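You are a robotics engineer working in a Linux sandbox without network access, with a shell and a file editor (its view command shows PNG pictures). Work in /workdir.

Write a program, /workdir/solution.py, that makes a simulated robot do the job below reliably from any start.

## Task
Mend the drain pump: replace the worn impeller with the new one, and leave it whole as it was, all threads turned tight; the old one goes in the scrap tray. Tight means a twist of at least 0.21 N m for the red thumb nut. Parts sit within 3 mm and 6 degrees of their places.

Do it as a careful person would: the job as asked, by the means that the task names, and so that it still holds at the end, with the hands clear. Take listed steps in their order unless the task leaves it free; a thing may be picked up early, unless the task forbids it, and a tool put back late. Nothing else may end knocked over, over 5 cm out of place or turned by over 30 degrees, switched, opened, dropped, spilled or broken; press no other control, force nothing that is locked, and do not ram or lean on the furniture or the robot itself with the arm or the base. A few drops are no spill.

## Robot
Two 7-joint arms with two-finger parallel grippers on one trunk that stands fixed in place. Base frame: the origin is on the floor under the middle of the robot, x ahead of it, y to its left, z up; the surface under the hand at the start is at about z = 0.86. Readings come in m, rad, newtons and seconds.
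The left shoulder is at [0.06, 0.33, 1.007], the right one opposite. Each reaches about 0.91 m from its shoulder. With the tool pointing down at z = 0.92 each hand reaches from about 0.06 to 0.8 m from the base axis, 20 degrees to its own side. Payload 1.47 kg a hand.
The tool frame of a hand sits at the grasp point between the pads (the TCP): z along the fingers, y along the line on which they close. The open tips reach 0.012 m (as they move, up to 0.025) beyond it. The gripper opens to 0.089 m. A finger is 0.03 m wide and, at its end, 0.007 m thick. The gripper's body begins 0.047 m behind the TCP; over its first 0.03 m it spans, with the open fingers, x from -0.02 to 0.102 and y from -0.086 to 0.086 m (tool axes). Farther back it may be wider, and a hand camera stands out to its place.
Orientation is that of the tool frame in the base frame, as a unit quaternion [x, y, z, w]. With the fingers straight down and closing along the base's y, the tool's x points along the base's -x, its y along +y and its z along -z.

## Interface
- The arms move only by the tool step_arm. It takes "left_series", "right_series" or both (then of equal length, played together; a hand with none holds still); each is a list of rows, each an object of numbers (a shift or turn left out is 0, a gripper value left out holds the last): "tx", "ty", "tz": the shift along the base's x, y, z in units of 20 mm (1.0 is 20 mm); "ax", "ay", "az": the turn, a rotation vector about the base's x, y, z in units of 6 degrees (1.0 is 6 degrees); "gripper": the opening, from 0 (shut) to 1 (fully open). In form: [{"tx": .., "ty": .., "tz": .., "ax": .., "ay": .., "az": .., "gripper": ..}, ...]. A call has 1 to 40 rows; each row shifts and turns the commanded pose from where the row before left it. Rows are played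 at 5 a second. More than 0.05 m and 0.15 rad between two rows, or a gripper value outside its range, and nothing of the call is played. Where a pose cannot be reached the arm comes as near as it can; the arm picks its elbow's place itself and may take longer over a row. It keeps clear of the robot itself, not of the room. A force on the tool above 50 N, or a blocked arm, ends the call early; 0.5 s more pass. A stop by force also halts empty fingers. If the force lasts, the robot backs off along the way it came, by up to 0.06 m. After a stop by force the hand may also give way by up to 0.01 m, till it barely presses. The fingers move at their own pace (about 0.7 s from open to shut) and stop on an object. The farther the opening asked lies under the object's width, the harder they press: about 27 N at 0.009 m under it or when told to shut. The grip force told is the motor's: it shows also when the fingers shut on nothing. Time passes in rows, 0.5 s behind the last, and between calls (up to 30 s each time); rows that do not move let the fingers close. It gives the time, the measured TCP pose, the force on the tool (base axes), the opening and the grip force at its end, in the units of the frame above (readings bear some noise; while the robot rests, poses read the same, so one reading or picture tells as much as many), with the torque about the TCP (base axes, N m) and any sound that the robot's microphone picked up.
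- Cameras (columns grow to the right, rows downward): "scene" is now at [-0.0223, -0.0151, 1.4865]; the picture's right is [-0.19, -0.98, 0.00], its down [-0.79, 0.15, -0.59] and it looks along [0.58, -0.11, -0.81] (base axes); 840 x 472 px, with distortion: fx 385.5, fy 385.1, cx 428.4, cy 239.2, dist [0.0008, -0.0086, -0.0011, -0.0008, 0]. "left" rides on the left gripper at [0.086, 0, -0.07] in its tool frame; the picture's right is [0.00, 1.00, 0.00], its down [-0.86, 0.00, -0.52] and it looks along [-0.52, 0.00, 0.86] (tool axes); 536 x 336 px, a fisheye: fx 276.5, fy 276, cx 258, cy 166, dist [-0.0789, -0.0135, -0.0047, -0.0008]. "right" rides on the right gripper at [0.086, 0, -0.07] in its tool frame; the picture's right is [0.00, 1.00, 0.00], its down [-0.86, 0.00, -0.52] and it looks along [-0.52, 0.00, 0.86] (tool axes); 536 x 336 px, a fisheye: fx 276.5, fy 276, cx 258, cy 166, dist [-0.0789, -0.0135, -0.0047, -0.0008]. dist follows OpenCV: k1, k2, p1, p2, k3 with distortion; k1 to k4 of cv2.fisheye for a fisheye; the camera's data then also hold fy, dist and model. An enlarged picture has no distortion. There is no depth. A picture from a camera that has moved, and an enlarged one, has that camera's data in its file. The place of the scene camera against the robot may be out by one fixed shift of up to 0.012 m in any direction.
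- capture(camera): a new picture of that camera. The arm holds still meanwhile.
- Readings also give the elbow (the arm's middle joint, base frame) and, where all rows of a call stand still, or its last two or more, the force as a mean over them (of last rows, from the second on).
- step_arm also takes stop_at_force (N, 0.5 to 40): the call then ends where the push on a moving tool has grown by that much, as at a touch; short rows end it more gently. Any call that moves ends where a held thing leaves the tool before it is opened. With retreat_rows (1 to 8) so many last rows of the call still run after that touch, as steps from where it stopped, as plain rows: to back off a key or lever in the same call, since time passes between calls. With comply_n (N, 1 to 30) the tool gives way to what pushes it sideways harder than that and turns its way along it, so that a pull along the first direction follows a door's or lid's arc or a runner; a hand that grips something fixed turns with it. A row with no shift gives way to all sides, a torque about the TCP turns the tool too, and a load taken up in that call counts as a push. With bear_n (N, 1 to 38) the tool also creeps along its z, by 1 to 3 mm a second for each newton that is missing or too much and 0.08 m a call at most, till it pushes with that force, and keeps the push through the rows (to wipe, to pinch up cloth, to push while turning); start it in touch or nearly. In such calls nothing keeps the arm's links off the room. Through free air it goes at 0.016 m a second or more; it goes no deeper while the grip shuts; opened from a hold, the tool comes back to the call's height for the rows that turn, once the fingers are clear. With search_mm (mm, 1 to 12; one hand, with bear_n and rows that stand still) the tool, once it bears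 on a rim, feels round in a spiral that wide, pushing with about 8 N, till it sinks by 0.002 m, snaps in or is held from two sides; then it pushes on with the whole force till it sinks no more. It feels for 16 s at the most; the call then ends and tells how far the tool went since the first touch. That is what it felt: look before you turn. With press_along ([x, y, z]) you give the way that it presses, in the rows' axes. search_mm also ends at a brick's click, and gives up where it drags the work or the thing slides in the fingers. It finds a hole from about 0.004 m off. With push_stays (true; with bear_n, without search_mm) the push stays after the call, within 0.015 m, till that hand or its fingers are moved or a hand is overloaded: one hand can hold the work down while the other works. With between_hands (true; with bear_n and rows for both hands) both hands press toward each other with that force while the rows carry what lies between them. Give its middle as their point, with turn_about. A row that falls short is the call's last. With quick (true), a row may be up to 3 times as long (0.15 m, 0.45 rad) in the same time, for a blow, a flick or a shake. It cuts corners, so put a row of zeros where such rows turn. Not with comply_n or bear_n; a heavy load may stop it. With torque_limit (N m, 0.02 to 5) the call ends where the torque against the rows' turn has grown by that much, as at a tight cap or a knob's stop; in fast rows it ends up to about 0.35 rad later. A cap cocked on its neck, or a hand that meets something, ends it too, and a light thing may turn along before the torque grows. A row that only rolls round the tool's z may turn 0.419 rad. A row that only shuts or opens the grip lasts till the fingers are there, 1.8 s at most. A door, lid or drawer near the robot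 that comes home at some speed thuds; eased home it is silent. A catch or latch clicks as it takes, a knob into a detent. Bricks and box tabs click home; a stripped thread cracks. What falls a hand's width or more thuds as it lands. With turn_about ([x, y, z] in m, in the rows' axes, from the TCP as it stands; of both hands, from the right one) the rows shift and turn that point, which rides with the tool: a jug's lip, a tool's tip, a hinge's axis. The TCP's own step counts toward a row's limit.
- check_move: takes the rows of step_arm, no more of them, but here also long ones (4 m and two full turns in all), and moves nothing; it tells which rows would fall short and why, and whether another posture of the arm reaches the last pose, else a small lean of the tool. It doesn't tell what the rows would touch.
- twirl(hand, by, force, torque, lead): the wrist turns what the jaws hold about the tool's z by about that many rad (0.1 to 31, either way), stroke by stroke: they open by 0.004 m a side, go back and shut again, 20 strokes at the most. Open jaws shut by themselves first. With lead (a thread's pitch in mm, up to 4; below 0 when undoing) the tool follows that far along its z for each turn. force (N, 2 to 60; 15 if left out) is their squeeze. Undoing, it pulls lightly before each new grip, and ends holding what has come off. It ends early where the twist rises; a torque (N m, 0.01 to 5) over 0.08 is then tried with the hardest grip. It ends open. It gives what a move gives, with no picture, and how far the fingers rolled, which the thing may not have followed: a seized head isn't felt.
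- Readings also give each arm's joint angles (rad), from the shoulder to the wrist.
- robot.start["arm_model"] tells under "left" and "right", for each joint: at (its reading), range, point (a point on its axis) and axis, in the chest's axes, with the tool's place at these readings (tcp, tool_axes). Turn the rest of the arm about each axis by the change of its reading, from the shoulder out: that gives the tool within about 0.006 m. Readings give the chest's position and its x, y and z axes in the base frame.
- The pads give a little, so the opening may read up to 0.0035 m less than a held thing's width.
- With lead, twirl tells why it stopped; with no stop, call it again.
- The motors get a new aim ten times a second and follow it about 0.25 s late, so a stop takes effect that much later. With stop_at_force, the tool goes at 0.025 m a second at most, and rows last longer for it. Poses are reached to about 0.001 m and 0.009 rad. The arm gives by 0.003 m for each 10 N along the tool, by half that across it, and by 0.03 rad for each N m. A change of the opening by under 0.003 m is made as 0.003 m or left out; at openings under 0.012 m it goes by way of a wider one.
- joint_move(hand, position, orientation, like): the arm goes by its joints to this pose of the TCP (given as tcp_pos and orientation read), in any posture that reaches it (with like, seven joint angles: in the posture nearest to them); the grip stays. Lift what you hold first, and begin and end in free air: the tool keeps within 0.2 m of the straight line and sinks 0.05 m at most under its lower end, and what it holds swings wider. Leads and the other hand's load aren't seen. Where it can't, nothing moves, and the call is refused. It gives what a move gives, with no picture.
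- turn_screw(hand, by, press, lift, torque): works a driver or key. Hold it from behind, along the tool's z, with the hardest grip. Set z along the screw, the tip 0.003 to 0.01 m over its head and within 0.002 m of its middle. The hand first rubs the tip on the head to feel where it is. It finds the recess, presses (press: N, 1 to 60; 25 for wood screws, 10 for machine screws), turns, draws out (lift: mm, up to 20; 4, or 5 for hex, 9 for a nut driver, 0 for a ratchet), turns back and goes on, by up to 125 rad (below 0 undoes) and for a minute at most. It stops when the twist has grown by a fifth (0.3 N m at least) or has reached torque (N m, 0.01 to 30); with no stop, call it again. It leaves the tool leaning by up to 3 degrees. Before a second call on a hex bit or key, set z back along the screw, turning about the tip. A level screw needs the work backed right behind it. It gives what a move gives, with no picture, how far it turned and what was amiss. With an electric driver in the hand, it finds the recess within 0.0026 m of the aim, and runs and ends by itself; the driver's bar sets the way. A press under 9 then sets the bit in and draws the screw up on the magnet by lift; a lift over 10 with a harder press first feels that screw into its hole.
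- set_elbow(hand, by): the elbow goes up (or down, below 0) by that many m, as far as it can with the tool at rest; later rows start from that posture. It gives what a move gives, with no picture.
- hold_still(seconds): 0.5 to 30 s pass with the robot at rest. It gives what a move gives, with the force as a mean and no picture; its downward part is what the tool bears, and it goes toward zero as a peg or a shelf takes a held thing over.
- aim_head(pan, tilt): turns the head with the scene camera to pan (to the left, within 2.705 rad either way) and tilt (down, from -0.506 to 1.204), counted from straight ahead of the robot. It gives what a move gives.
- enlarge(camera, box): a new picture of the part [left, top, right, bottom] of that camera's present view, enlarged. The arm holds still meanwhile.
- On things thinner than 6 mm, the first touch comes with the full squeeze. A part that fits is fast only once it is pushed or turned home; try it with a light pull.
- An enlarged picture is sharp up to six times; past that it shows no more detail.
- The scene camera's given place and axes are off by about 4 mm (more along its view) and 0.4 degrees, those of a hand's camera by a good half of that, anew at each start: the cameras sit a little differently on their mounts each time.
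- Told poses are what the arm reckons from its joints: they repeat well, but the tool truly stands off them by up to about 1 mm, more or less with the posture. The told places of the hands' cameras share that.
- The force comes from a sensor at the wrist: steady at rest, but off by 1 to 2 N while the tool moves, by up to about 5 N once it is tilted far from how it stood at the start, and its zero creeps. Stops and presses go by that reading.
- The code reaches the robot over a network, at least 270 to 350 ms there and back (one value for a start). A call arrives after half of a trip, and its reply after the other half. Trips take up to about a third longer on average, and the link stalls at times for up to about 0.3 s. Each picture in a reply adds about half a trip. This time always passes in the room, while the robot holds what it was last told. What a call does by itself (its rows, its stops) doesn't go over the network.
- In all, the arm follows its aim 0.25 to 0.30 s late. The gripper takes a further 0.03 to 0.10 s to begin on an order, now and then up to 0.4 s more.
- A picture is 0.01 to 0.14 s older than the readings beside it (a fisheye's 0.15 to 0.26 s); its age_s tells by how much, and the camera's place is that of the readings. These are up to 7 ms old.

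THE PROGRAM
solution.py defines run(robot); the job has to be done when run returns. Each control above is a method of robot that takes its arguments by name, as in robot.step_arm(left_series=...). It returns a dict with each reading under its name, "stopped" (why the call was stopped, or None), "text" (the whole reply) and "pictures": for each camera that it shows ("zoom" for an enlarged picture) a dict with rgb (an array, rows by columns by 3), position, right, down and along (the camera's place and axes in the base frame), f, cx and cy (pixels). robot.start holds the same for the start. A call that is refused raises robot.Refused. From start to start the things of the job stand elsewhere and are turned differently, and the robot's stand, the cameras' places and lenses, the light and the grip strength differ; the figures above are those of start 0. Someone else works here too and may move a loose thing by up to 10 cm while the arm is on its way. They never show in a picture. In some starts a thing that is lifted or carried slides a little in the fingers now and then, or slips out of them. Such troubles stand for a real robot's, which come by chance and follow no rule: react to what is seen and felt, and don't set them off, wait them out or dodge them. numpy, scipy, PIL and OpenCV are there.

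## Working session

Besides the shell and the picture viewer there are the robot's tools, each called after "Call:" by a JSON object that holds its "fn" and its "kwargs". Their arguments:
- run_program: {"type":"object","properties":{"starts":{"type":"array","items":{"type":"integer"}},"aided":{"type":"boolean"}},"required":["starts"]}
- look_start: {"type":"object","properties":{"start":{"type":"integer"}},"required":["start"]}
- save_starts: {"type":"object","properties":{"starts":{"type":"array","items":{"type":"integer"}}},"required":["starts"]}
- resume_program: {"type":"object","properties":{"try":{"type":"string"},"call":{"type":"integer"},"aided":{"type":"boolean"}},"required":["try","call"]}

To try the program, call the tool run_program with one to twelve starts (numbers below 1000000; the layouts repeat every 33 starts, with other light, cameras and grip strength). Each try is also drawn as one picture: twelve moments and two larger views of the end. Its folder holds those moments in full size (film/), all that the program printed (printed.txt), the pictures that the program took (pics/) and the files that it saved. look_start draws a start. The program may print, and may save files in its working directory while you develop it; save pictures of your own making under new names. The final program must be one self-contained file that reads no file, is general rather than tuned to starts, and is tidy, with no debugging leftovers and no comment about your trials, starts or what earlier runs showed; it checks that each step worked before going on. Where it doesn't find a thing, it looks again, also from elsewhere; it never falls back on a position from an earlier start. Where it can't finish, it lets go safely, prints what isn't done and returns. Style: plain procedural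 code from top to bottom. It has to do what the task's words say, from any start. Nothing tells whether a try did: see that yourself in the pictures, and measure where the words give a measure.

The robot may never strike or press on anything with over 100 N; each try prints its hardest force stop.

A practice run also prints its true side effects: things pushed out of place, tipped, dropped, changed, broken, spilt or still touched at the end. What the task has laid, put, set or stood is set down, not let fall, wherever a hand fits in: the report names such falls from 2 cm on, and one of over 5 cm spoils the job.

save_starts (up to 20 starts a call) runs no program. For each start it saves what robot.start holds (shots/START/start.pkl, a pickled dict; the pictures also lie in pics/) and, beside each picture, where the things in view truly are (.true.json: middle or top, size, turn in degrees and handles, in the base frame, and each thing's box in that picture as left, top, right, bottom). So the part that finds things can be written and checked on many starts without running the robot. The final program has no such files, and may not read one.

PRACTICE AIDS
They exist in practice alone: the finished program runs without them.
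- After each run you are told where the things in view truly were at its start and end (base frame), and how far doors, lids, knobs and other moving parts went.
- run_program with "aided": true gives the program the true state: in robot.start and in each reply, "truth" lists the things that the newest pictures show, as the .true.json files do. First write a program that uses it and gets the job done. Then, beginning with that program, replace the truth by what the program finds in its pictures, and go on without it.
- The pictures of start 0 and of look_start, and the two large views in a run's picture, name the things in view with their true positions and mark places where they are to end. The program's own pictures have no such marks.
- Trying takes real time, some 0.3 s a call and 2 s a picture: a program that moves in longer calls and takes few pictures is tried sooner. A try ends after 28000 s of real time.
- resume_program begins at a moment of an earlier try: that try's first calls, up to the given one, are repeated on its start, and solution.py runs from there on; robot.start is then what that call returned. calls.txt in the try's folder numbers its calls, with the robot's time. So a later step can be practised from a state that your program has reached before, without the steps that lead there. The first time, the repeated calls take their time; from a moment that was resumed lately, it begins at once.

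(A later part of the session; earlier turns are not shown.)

View /workdir/tmp/a.png

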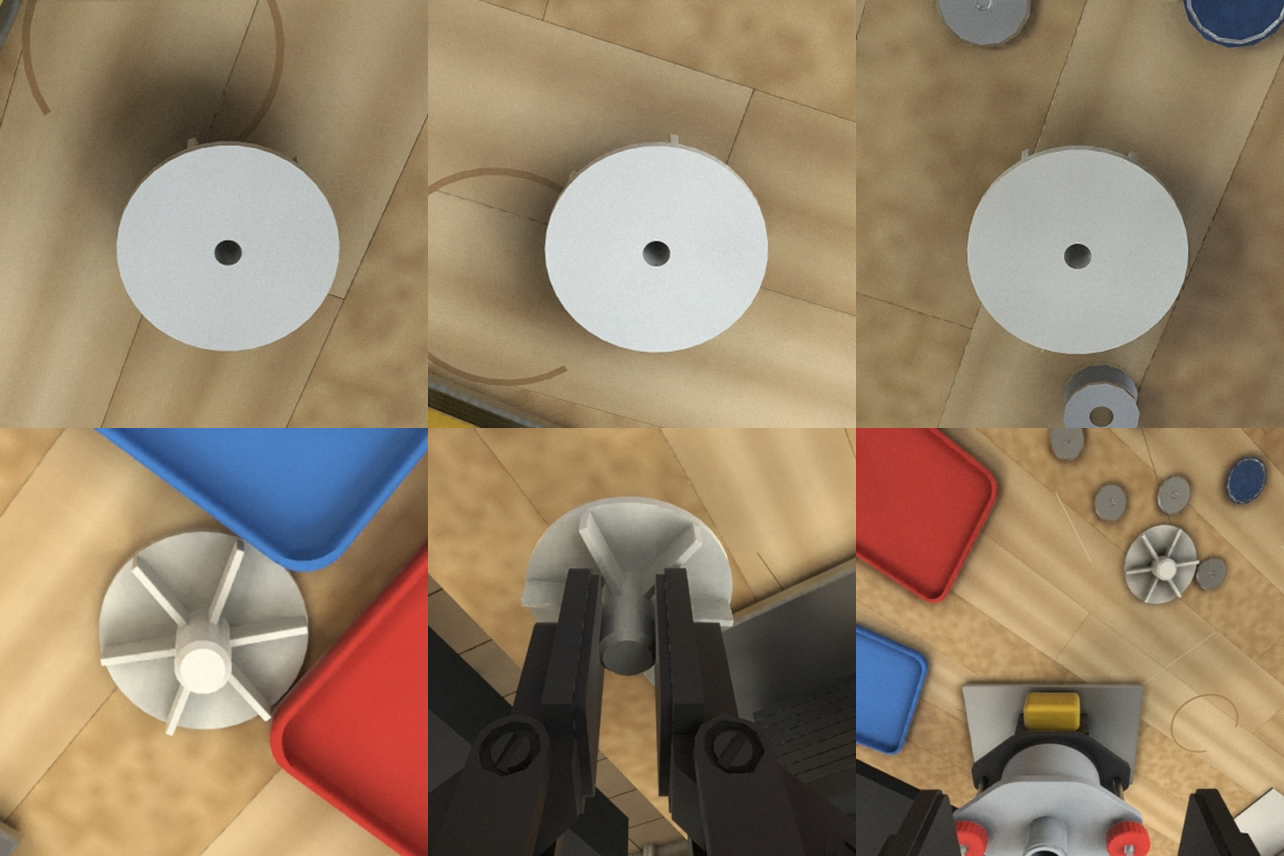

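```bash
cd /workdir; ls; ls dev; wc -l dev/p*.py; cat dev/p1_geo.py dev/p2_models.py
```

```text
dev
dev_old1
dev_old2
dev_old3
dev_old4
dev_old5
dev_old6
pics
runs
shots
solution.py
start0
tmp
base.py
build.py
cal0.py
debug.py
dims.py
e1.py
e2.py
ed.py
h1.py
lg.sh
m2.py
m3.py
m4.py
m5.py
m6.py
maps.py
meas.py
p1_geo.py
p2_models.py
p3_fit.py
p4_search.py
p5_motion.py
p6_space.py
p7_look.py
p8_job.py
plan.py
rec.py
sm.py
vt.py
  114 dev/p1_geo.py
  119 dev/p2_models.py
  151 dev/p3_fit.py
  122 dev/p4_search.py
  214 dev/p5_motion.py
  203 dev/p6_space.py
  321 dev/p7_look.py
  603 dev/p8_job.py
   16 dev/plan.py
 1863 total
import math

import cv2
import numpy as np
from scipy import ndimage
from scipy.optimize import least_squares
from scipy.spatial.transform import Rotation

TABLE = 0.86
TALL = TABLE + 0.27      # how high unknown large things are taken to stand
TRAVEL = TABLE + 0.23    # the TCP's height for crossing the worktop
HIGH = TABLE + 0.34      # the TCP's height for passing over tall things
SHOULDER = {'left': np.array([0.06, 0.33, 1.007]), 'right': np.array([0.06, -0.33, 1.007])}
ASIDE = {'left': (0.28, 0.5), 'right': (0.28, -0.52)}
WRIST = 0.247            # how far the wrist lies behind the TCP
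PITCH = 0.001            # the studs' thread
THREAD = 0.006           # how far over its seat a nut leaves the thread
SLACK = 0.0002           # how far over its seat a nut is left until both are on
TIGHT = 0.21             # the twist, in N m, that a nut has to bear
LEAN = 0.22              # how far the tool may lean to make up for a part that sits aslant in it
TUMBLED = 0.55           # how far a part has to lean to count as fallen over
SLANTS = np.radians([-30, -15, 0, 18, 35, 52])  # the tool's slants for awkward parts; above 0 its camera's side is up
SEATED = 0.0025          # the height over its seat up to which a part counts as in its place
GOOD_FIT = 0.55          # the share of a shape's edges that a picture has to show
SURE_FIT = 0.75          # the share at which there is no need to look further
CELL = 0.004
GRID = np.stack(np.meshgrid(np.arange(0.1, 0.9, CELL), np.arange(-0.7, 0.7, CELL), [TABLE], indexing='ij'), -1)[:, :, 0]


# ---------------------------------------------------------------- geometry

def frame(position, turn=(0, 0, 0)):
    """A 4 x 4 pose from a position and a rotation vector."""
    pose = np.eye(4)
    pose[:3, :3] = Rotation.from_rotvec(turn).as_matrix()
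    pose[:3, 3] = position
    return pose


def upright(xy, z, yaw=0.0):
    return frame([xy[0], xy[1], z], [0, 0, yaw])


def apply(pose, points):
    return np.asarray(points, float) @ pose[:3, :3].T + pose[:3, 3]


def wrap(angle, period=2 * math.pi):
    return (angle + period / 2) % period - period / 2


def heading(angle):
    return np.array([math.cos(angle), math.sin(angle)])


def yaw_of(pose):
    return math.atan2(pose[1, 0], pose[0, 0])


def tilt_of(pose):
    return math.acos(min(1.0, abs(pose[2, 2])))


def tumble_of(pose):
    """How far a part is from standing upright, up to a half turn."""
    return math.acos(np.clip(pose[2, 2], -1, 1))


def turned_to(pose, yaw):
    """A pose turned about its own z till it has this yaw."""
    return pose @ upright([0, 0], 0, yaw - yaw_of(pose))


def project(view, points):
    """Pixels of base-frame points in a picture."""
    local = (np.asarray(points, float) - view['pose'][:3, 3]) @ view['pose'][:3, :3]
    x, y, z = local[..., 0], local[..., 1], np.maximum(local[..., 2], 1e-3)
    k = view.get('dist')
    if view.get('model') == 'fisheye':
        r = np.hypot(x, y) + 1e-12
        t = np.arctan2(r, local[..., 2])
        scale = t * (1 + k[0] * t ** 2 + k[1] * t ** 4 + k[2] * t ** 6 + k[3] * t ** 8) / r
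    elif k is not None:
        r2 = np.minimum((x * x + y * y) / (z * z), 2.5)
        scale = (1 + k[0] * r2 + k[1] * r2 ** 2) / z
    else:
        scale = 1 / z
    return np.stack([view['f'] * x * scale + view['cx'],
                     view.get('fy', view['f']) * y * scale + view['cy']], -1)


def sample(image, pixels):
    pixels = np.asarray(pixels, np.float32)
    flat = pixels.reshape(-1, 2)
    spare = -len(flat) % 1024
    grid = np.concatenate([flat, np.zeros((spare, 2), np.float32)]).reshape(-1, 1024, 2)
    values = cv2.remap(image, grid, None, cv2.INTER_LINEAR, borderMode=cv2.BORDER_REPLICATE)
    return values.reshape(-1, *image.shape[2:])[:len(flat)].reshape(*pixels.shape[:-1], *image.shape[2:])


def in_picture(view, pixels, margin=3):
    rows, columns = view['rgb'].shape[:2]
    return ((pixels > margin) & (pixels < [columns - margin, rows - margin])).all(-1)


def make_view(picture):
    """A picture with its camera's pose and a smoothed copy that lifts the shadows."""
    view = dict(picture)
    axes = np.array([picture['right'], picture['down'], picture['along']], float).T
    view['pose'] = frame(picture['position'], Rotation.from_matrix(axes).as_rotvec())
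    view['told'] = view['pose']
    view['soft'] = cv2.GaussianBlur(np.sqrt(picture['rgb'].astype(np.float32) + 12), (0, 0), 0.8)
    view['blockers'] = []
    return view


# ---------------------------------------------------------------- shapes of the parts
# A shape is a list of upright convex prisms. Figures are in mm, from the middle of its foot.
# The cover's spout and the motor's plug are drawn on both sides, so that a half turn changes nothing.

def circle(radius, x=0.0):
    angles = np.linspace(0, 2 * math.pi, max(16, int(3 * radius)), endpoint=False)
    return np.stack([x + radius * np.cos(angles), radius * np.sin(angles)], 1)


def polygon(corners, spacing=3.0):
    corners = np.array(corners, float)
    pieces = []
    for a, b in zip(corners, np.roll(corners, -1, 0)):
        count = max(1, round(np.linalg.norm(b - a) / spacing))
        pieces.append(a + np.outer(np.arange(count) / count, b - a))
    return np.concatenate(pieces)


def mirrored(quarter):
    """The outline that has these corners in each of its four quarters."""
    half = list(quarter) + [(-x, y) for x, y in reversed(quarter)]
    return polygon(half + [(-x, -y) for x, y in half])


def box(x0, x1, y0, y1):
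    return np.array([(x1, y0), (x1, y1), (x0, y1), (x0, y0)], float)


def prism(outline, low, top, edges, solid=True):
    return dict(outline=outline / 1000, low=low / 1000, top=top / 1000, edges=edges, solid=solid)


def rim(outline, z, edges='near far'):
    return prism(outline, z, z, edges, False)


def lowest(shape, pose):
    return apply(pose, [(*xy, z) for p in shape for xy in p['outline'] for z in (p['low'], p['top'])])[:, 2].min()


def raised(shape, z, x=0.0):
    return [dict(p, outline=p['outline'] + [x, 0], low=p['low'] + z, top=p['top'] + z) for p in shape]


def vane(angle):
    c, s = heading(angle)
    return polygon(box(9, 25, -1, 1), 2.0) @ np.array([[c, s], [-s, c]])


def fingers(gap):
    """The two fingers in the tool frame, a little oversize."""
    shape = []
    for side in (1, -1):
        for thick, low, top in ((9, -25, 26), (17, -25, 12), (45, -60, -12)):
            near, far = side * (gap * 500 - 0.8), side * (gap * 500 + thick)
            shape.append(prism(box(-16, 16, min(near, far), max(near, far)), low, top, ''))
    return shape


def ring(radius, z, x=0.0):
    return [(x + radius * math.cos(a), radius * math.sin(a), z) for a in np.arange(8) * math.pi / 4 + 0.3]


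STUD = 0.053
FLANGE = mirrored([(63.9, 9.9), (32.2, 35.2), (25, 39.3), (17, 40.9)])
NUT = [prism(circle(13.93), 5.85, 14.9, 'far foot'), rim(circle(13.24), 16, 'near'), rim(circle(3), 16)]
COVER = [prism(circle(38.7), 0, 44, 'foot'), prism(box(-11, 11, -61, 61), 12, 34, ''), prism(FLANGE, 44, 48.6, 'near far'),
         rim(circle(3.95, 53), 48.6), rim(circle(3.95, -53), 48.6),
         prism(circle(12.5), 48.6, 76, ''), rim(circle(13), 76), rim(circle(10.25), 76)]
STRAINER = [prism(circle(33.4), 0, 6, 'foot'), prism(circle(31.1), 6, 31.8, 'near far'),
            prism(circle(8.05), 31.8, 44.5, 'sides'), rim(circle(6.5), 46)]
IMPELLER = [prism(circle(27.1), 0, 3, 'near far foot'), prism(circle(6.95), 3, 24.5, 'far'), rim(circle(5.5), 26, 'near')]
VANES = [rim(vane(k * math.pi / 3), 10) for k in range(6)]
MOTOR = [prism(mirrored([(79.9, 54.9)]), 0, 6, 'near far'), prism(box(-22, 22, -48, 48), 5, 45, ''),
         prism(FLANGE, 64, 68.4, 'near far'), rim(circle(38.6), 77.8), rim(circle(33.85), 77.8), rim(circle(2), 85),
         prism(circle(2.95, 53), 70, 147, 'sides'), rim(circle(2, 53), 148),
         prism(circle(2.95, -53), 70, 147, 'sides'), rim(circle(2, -53), 148)]
TRAY = [rim(mirrored([(60, 42), (57.5, 47.5), (52, 50)]), 12)]

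# period: the turn after which a part looks the same, 0 if it is round. hold: the TCP's height over its foot.
# seat: its foot's place in the pump. entry: the height over the seat at which it is clear of the pump.
# tumbled: what differs once it has fallen over. rests: the angles at which it then lies. waist: where it is then held.
TUMBLED_NUT = dict(shape=[prism(circle(7.95), 0, 6, 'sides'), prism(circle(13.85), 6, 15.2, 'far foot sides'),
                          rim(circle(7.95), 0), rim(circle(3), 0), rim(circle(3), 16)],
                   rests=(42, 90, 180), waist=0.0105, opening=0.04)
TUMBLED_STRAINER = dict(shape=[prism(circle(33.4), 0, 10, 'foot sides'), prism(circle(31.1), 10, 31.8, 'far sides'),
                               prism(circle(8.05), 31.8, 45, 'far sides'), rim(circle(30.2), 0)],
                        rests=(95, 150), waist=0.014, width=0.066, opening=0.084)
TUMBLED_IMPELLER = dict(shape=[prism(circle(27.1), 0, 3, 'far foot'), prism(circle(6.95), 3, 25, 'far sides')],
                        rests=(135,), waist=0.002, width=0.054, opening=0.072, period=0)
NUT_FACTS = dict(shape=NUT, colour='red', probes=ring(8, 15), period=0, radius=0.014, height=0.016,
                 hold=0.027, width=0.028, opening=0.038, entry=0.022, side=math.pi / 2, tumbled=TUMBLED_NUT)
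IMPELLER_FACTS = dict(shape=IMPELLER, probes=ring(20, 4), period=0, radius=0.027, height=0.026,
                      hold=0.037, width=0.014, opening=0.032, entry=0.016, seat=(0, 0, 0.07),
                      side=0.75 * math.pi, tumbled=TUMBLED_IMPELLER)
PARTS = {
    'first nut': dict(NUT_FACTS, seat=(-STUD, 0, 0.127)),
    'second nut': dict(NUT_FACTS, seat=(STUD, 0, 0.127)),
    'cover': dict(shape=COVER, colour='grey', probes=ring(30, 49), period=math.pi, radius=0.065, height=0.076,
                  hold=0.077, width=0.026, opening=0.044, entry=0.027, seat=(0, 0, 0.078), side=math.pi / 2),
    'strainer': dict(shape=STRAINER, colour='yellow', probes=ring(22, 30), period=0, radius=0.034, height=0.046,
                     hold=0.06, width=0.016, opening=0.032, entry=0.027, seat=(0, 0, 0.07), side=0.75 * math.pi,
                     tumbled=TUMBLED_STRAINER),
    'worn impeller': dict(IMPELLER_FACTS, colour='tan'),
    'new impeller': dict(IMPELLER_FACTS, colour='grey', shape=IMPELLER + VANES, period=math.pi / 3),
    'tray': dict(shape=TRAY, colour='red', period=math.pi, radius=0.075, height=0.012,
                 probes=[(x, y, 6) for x in (-48, -24, 0, 24, 48) for y in (-38, -12, 12, 38)]),
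    'pump': dict(shape=MOTOR, colour='grey', period=math.pi, radius=0.07, height=0.148,
                 probes=[(x, y, 70) for x in (-42, 42) for y in (-20, 0, 20)] + [(x, y, 6) for x in (-65, 65) for y in (-40, 40)]),
}
NUTS = ('first nut', 'second nut')


def as_it_lies(part, pose):
    """A part's facts in this pose."""
    tumbled = part.get('tumbled')
    return dict(part, **tumbled) if tumbled and math.degrees(tumble_of(pose)) > 0.75 * tumbled['rests'][0] else part
```

```bash
cd /workdir; cat dev/p3_fit.py dev/p4_search.py
```

```text
# ---------------------------------------------------------------- fitting shapes to pictures

def hidden(points, eye, shape, pose):
    """Which points the solid prisms of a shape hide from the eye."""
    inverse = np.linalg.inv(pose)
    start = apply(inverse, points)
    ray = apply(inverse, eye) - start
    result = np.zeros(len(start), bool)
    for p in shape:
        if not p['solid']:
            continue
        side = np.roll(p['outline'], -1, 0) - p['outline']
        normals = np.stack([side[:, 1], -side[:, 0]], 1) / np.linalg.norm(side, axis=1)[:, None]
        limits = np.append((normals * p['outline']).sum(1), [p['top'], -p['low']]) - 1.5e-4
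        normals = np.vstack([np.pad(normals, ((0, 0), (0, 1))), [[0, 0, 1], [0, 0, -1]]])
        rate = ray @ normals.T
        reach = (limits - start @ normals.T) / np.where(abs(rate) < 1e-9, 1e-9, rate)
        enter = np.where(rate < -1e-9, reach, 0).max(1)
        leave = np.where(rate > -1e-9, reach, 1).min(1)
        result |= enter < leave
    return result


def visible_edges(view, shape, pose, clip=True):
    """Points on the edges that a view shows, and the edges' directions, in the shape's frame."""
    eye = view['pose'][:3, 3]
    local_eye = apply(np.linalg.inv(pose), eye)
    points, directions = [], []
    for p in shape:
        along = np.roll(p['outline'], -1, 0) - np.roll(p['outline'], 1, 0)
        along = np.pad(along / np.linalg.norm(along, axis=1)[:, None], ((0, 0), (0, 1)))
        sight = local_eye[:2] - p['outline']
        facing = (along[:, 1] * sight[:, 0] - along[:, 0] * sight[:, 1]) / (local_eye[2] - p['low'])
        for kind, z, shown in (('near', p['top'], facing > 0), ('far', p['top'], facing <= 0), ('foot', p['low'], facing > 0)):
            if kind in p['edges']:
                points.append(np.pad(p['outline'][shown], ((0, 0), (0, 1)), constant_values=z))
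                directions.append(along[shown])
        if 'sides' in p['edges']:
            middle = p['outline'].mean(0)
            radius = np.linalg.norm(p['outline'][0] - middle)
            offset = local_eye[:2] - middle
            distance = np.linalg.norm(offset)
            if distance > radius + 0.15 * abs(local_eye[2] - p['top']):
                heights = np.arange(p['top'] - 0.001, p['low'] + 0.001, -0.002)
                for sign in (1, -1):
                    corner = middle + radius * heading(math.atan2(offset[1], offset[0]) + sign * math.acos(radius / distance))
                    points.append(np.array([[*corner, z] for z in heights]))
                    directions.append(np.tile([0, 0, 1.0], (len(heights), 1)))
    points, directions = np.concatenate(points), np.concatenate(directions)
    placed = apply(pose, points)
    pixels = project(view, placed)
    seen = in_picture(view, pixels) | (not clip)
    for blocker, place in [(shape, pose)] + view['blockers']:
        seen &= ~hidden(placed, eye, blocker, place)
    if tilt_of(pose) > TUMBLED:  # rims that are seen edge on fall together, and must not count twice
        cells = np.round(pixels[seen] * np.linalg.norm(local_eye) / view['f'] / 0.0016)
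        seen = np.flatnonzero(seen)[np.unique(cells, axis=0, return_index=True)[1]]
    return points[seen], directions[seen]


def find_edges(view, shape, pose, width):
    """For each visible edge point, the picture's edge that lies within a width (m) across it."""
    points, directions = visible_edges(view, shape, pose)
    if len(points) < 8:
        return None
    placed = apply(pose, points)
    pixels = project(view, placed)
    along = project(view, apply(pose, points + 1e-4 * directions)) - pixels
    along /= np.linalg.norm(along, axis=1)[:, None] + 1e-12
    across = along[:, ::-1] * [1, -1]
    scale = view['f'] / np.linalg.norm(placed - view['pose'][:3, 3], axis=1).mean()
    reach = max(2.0, width * scale)
    steps = np.arange(-math.ceil(reach + 1), math.ceil(reach + 1) + 0.1, 0.5)
    line = pixels[:, None] + steps[:, None] * across[:, None]
    profile = sum(sample(view['soft'], line + k * along[:, None]) for k in (-2, -1, 0, 1, 2)) / 5
    strength = np.linalg.norm(profile[:, 2:] - profile[:, :-2], axis=2)
    left, middle, right = strength[:, :-2], strength[:, 1:-1], strength[:, 2:]
    steps = steps[2:-2]
    merit = np.where((middle >= left) & (middle > right), np.sqrt(middle), 0) * np.exp(-(steps / reach) ** 2)
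    best = (np.arange(len(points)), merit.argmax(1))
    bend = np.maximum(2 * middle[best] - left[best] - right[best], 1e-6)
    shift = steps[best[1]] + np.clip(0.25 * (right[best] - left[best]) / bend, -0.5, 0.5)
    weight = np.clip((merit[best] > 0) * middle[best] / 0.3 - 0.25, 0, 1)
    return dict(view=view, points=points, across=across, found=pixels + shift[:, None] * across,
                weight=weight, scale=scale)


def misfit(edges, pose, view=None):
    """How far, in mm, the shape's edges lie from those found."""
    pixels = project(view or edges['view'], apply(pose, edges['points']))
    return ((pixels - edges['found']) * edges['across']).sum(1) / edges['scale'] * 1000


def soften(errors, tolerance):
    """Errors rescaled so that large ones count for little."""
    return np.sign(errors) * tolerance * np.sqrt(np.log1p((errors / tolerance) ** 2))


def moved(pose, change):
    return pose @ frame(change[:3], change[3:6])


def fit_pose(views, shape, pose, about, spread, widths=(0.002, 0.001, 0.0006, 0.0006)):
    """The pose near the given one that puts the shape on the pictures' edges, and the share of them that fits.

    spread tells how far the pose may be off along and round the axes of the frame about.
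    """
    spread = np.array(spread, float)
    rest = np.linalg.inv(about) @ pose
    change = np.zeros(6)
    for width in widths:
        found = [find_edges(view, shape, moved(about, change) @ rest, width) for view in views]
        found = [edges for edges in found if edges]
        if not found:
            return pose, 0.0
        weight = np.concatenate([edges['weight'] for edges in found])
        gain = weight * math.sqrt(40 * len(found) / len(weight)) / 0.2

        def misses(c):
            return np.concatenate([misfit(edges, moved(about, c) @ rest) for edges in found])

        change = least_squares(lambda c: np.append(gain * soften(misses(c), width * 300), c / spread),
                               change, x_scale=np.minimum(spread, 0.01), max_nfev=12).x
    close = abs(misses(change)) < max(0.45, 900 / found[0]['scale'])
    return moved(about, change) @ rest, float((close & (weight > 0.2)).sum() / max(len(close), 40 * len(views)))


def best_of(fits):
    return max(fits, key=lambda fit: fit[1], default=(np.eye(4), 0.0))


def fit_mount(views, shape, pose):
    """How a hand camera truly sits on its mount, and the thing's pose, from views of it from several sides."""
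    spread = np.array([0.004] * 3 + [0.006] * 3 + [0.02, 0.02, 0.0005, 0.005, 0.005, 0.1])
    change = np.zeros(12)
    for width in (0.006, 0.004, 0.002, 0.001, 0.001, 0.0006, 0.0006):
        for view in views:
            view['pose'] = moved(view['told'], change[:6])
        found = [find_edges(view, shape, moved(pose, change[6:]), width) for view in views]
        found = [edges for edges in found if edges]

        def misses(c):
            return np.concatenate([misfit(e, moved(pose, c[6:]), dict(e['view'], pose=moved(e['view']['told'], c[:6])))
                                   for e in found])

        weight = np.concatenate([e['weight'] for e in found])
        change = least_squares(lambda c: np.append(2 * weight * soften(misses(c), width * 300), c / spread),
                               change, x_scale=0.003, max_nfev=15).x
    return change[:6], moved(pose, change[6:]), float(((abs(misses(change)) < 0.45) & (weight > 0.2)).mean())


# ---------------------------------------------------------------- searching pictures

def colour_mask(view, colour):
    red, green, blue = np.moveaxis(np.log(cv2.blur(view['rgb'], (3, 3)).astype(np.float32) + 6), 2, 0)
    warm, ruddy, yellow = red - blue, red - green, green - blue
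    masks = dict(red=(ruddy > 0.5) & (warm > 0.55) & (yellow < 0.45),
                 yellow=(yellow - ruddy > 0.4) & (ruddy < 0.4),
                 blue=warm < -0.45,
                 tan=(warm > 0.3) & (ruddy > 0.05) & (yellow > 0.12),
                 grey=(abs(warm) < 0.38) & (abs(ruddy) < 0.22))
    return masks[colour].astype(np.float32)


def edge_field(view, blur):
    """At each pixel the direction of the edges nearby, as a vector at twice their normal's angle."""
    gx = cv2.Sobel(view['soft'], cv2.CV_32F, 1, 0) / 8
    gy = cv2.Sobel(view['soft'], cv2.CV_32F, 0, 1) / 8
    xx, yy, xy = (gx * gx).sum(2), (gy * gy).sum(2), (gx * gy).sum(2)
    field = np.stack([xx - yy, 2 * xy], -1) / (xx + yy + 0.05)[..., None]
    return cv2.GaussianBlur(field, (0, 0), blur)


def likely_poses(view, part, poses, shifts, step):
    """Of some poses, each shifted in many ways, the few where colour and edges best suit a part."""
    mask = colour_mask(view, part['colour'])
    field = edge_field(view, max(0.8, 0.5 * step * view['f'] / np.linalg.norm(poses[0][:3, 3] - view['pose'][:3, 3])))
    scored = []
    for pose in poses if len(shifts) else []:
        pixels = project(view, shifts[:, None] + apply(pose, np.array(part['probes']) / 1000))
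        coloured = (sample(mask, pixels) * in_picture(view, pixels)).mean(1)
        tried, coloured = shifts[coloured > 0.55], coloured[coloured > 0.55]
        if not len(tried):
            continue
        points, directions = visible_edges(dict(view, blockers=[]), part['shape'], frame(np.median(tried, 0)) @ pose, False)
        keep = np.linspace(0, len(points) - 1, min(len(points), 160)).astype(int)
        pixels = project(view, tried[:, None] + apply(pose, points[keep]))
        ahead = project(view, tried[:, None] + apply(pose, points[keep] + 1e-3 * directions[keep]))
        dx, dy = np.moveaxis(ahead - pixels, 2, 0)
        values = sample(field, pixels)
        match = (values[..., 0] * (dy * dy - dx * dx) - values[..., 1] * 2 * dx * dy) / (dx * dx + dy * dy + 1e-9)
        scores = (match * in_picture(view, pixels)).mean(1) * np.sqrt(coloured)
        scored += [(scores[k], frame(tried[k]) @ pose) for k in np.argsort(-scores)[:30]]
    chosen = []
    for _, pose in sorted(scored, key=lambda entry: -entry[0]):
        apart = step * (2.5 if len(chosen) < 3 else 12)
        if len(chosen) < 6 and all(np.linalg.norm(pose[:3, 3] - other[:3, 3]) > apart for other in chosen):
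            chosen.append(pose)
    return chosen


def vacant(places, taken):
    """Which places are not those where other parts stand."""
    return np.all([np.linalg.norm(places - place, axis=-1) > 0.015 for place in taken], 0)


def shifts_round(xy, radius, step, taken):
    """Shifts from a place to the vacant ones round it that are near a hand's reach."""
    offsets = np.arange(-radius, radius + step / 2, step)
    shifts = np.stack(np.meshgrid(offsets, offsets, [0.0]), -1).reshape(-1, 3)
    places = xy + shifts[:, :2]
    near = np.max([spare_reach(hand, places, TRAVEL) for hand in SHOULDER], 0) > -0.06
    return shifts[near & vacant(places, taken)]


def search(view, part, guess, radius, swing, step, sag, taken=()):
    """The pose of an upright part within a radius and a swing in yaw of a guess, and the share that fits.

    sag tells how far its height may be off, and taken where other parts stand.
    """
    swing = min(swing, part['period'] / 2)
    turns = np.linspace(-swing, swing, 2 * math.ceil(swing * part['radius'] / step / 1.5) + 1)
    poses = [turned_to(guess, yaw_of(guess) + turn) for turn in turns]
    spread = [0.01, 0.01, sag, 0.002, 0.002, 0.1 if part['period'] else 1e-5]
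    widths = (1.5 * step, step, max(0.001, step / 2), 0.0006)
    poses = [guess] + likely_poses(view, part, poses, shifts_round(guess[:2, 3], radius, step, taken), step)
    fits = [fit_pose([view], part['shape'], pose, pose @ frame([0, 0, 0.7 * part['height']]), spread, widths) for pose in poses]
    return best_of(fit for fit in fits if vacant(fit[0][:2, 3], taken))


def leaning_poses(part, guesses):
    """Some upright poses of a part, each also leant to all sides."""
    middle = frame([0, 0, part['height'] / 2])
    leans = [np.zeros(3)] + [np.append(lean * heading(k * math.pi / 3 + 2.5 * lean), 0) for lean in (0.2, 0.4) for k in range(6)]
    return [guess @ middle @ frame([0, 0, 0], lean) @ np.linalg.inv(middle) for guess in guesses for lean in leans]


def search_aslant(views, part, poses, shifts, taken):
    """Likely poses of a part near these, shifted in any of these ways, each with the share that fits all views."""
    middle = frame([0, 0, part['height'] / 2])
    spread = [0.01, 0.01, 0.01, 0.15, 0.15, 0.15 if part['period'] else 1e-5]
    fits = []
    for view in views:
        for pose in likely_poses(view, part, poses, shifts, 0.003):
            pose = fit_pose([view], part['shape'], pose, pose @ middle, spread, (0.004, 0.002))[0]
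            fits.append(fit_pose(views, part['shape'], pose, pose @ middle, spread, (0.006, 0.004, 0.002, 0.001, 0.0006)))
    return [fit for fit in fits if vacant((fit[0] @ middle)[:2, 3], taken)]


def search_tumbled(views, part, xy, floors, shifts, taken):
    """The likeliest pose of a part that has fallen over on one of these floors, and the share that fits."""
    part, fits = dict(part, **part.get('tumbled', dict(rests=()))), []
    for angle in part['rests']:
        lying = frame([0, 0, 0], [0, math.radians(angle), 0]) @ frame([0, 0, -part['waist']])
        poses = [upright(xy, floor - lowest(part['shape'], lying), math.radians(yaw)) @ lying
                 for floor in floors for yaw in range(0, 360, 15 if angle < 180 else 360)]
        fits += [fit for fit in search_aslant(views, part, poses, shifts, taken) if abs(tumble_of(fit[0]) - tumble_of(lying)) < 0.3]
    return best_of(fit for fit in fits if floors[0] - 0.008 < lowest(part['shape'], fit[0]) < floors[-1] + 0.012)


def wood_colour(view, points, samples):
    """Which points show the worktop's wood, as most of the samples among them do, and how bright they are."""
    pixels = project(view, points)
    red, green, blue = np.moveaxis(np.log(sample(cv2.blur(view['rgb'], (2, 2)), pixels).astype(np.float32) + 6), -1, 0)
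    warm, hue = red - blue, red - green - 0.36 * (red - blue)
    seen = in_picture(view, pixels)
    samples = samples & seen & (warm > 0.15) & (abs(hue) < 0.15) & (green > 3.8)
    if not samples.any():
        return samples, green
    warm, hue = warm - np.median(warm[samples]), hue - np.median(hue[samples])
    return seen & (warm > -0.19) & (warm < 0.5) & (abs(hue) < 0.1), green
```

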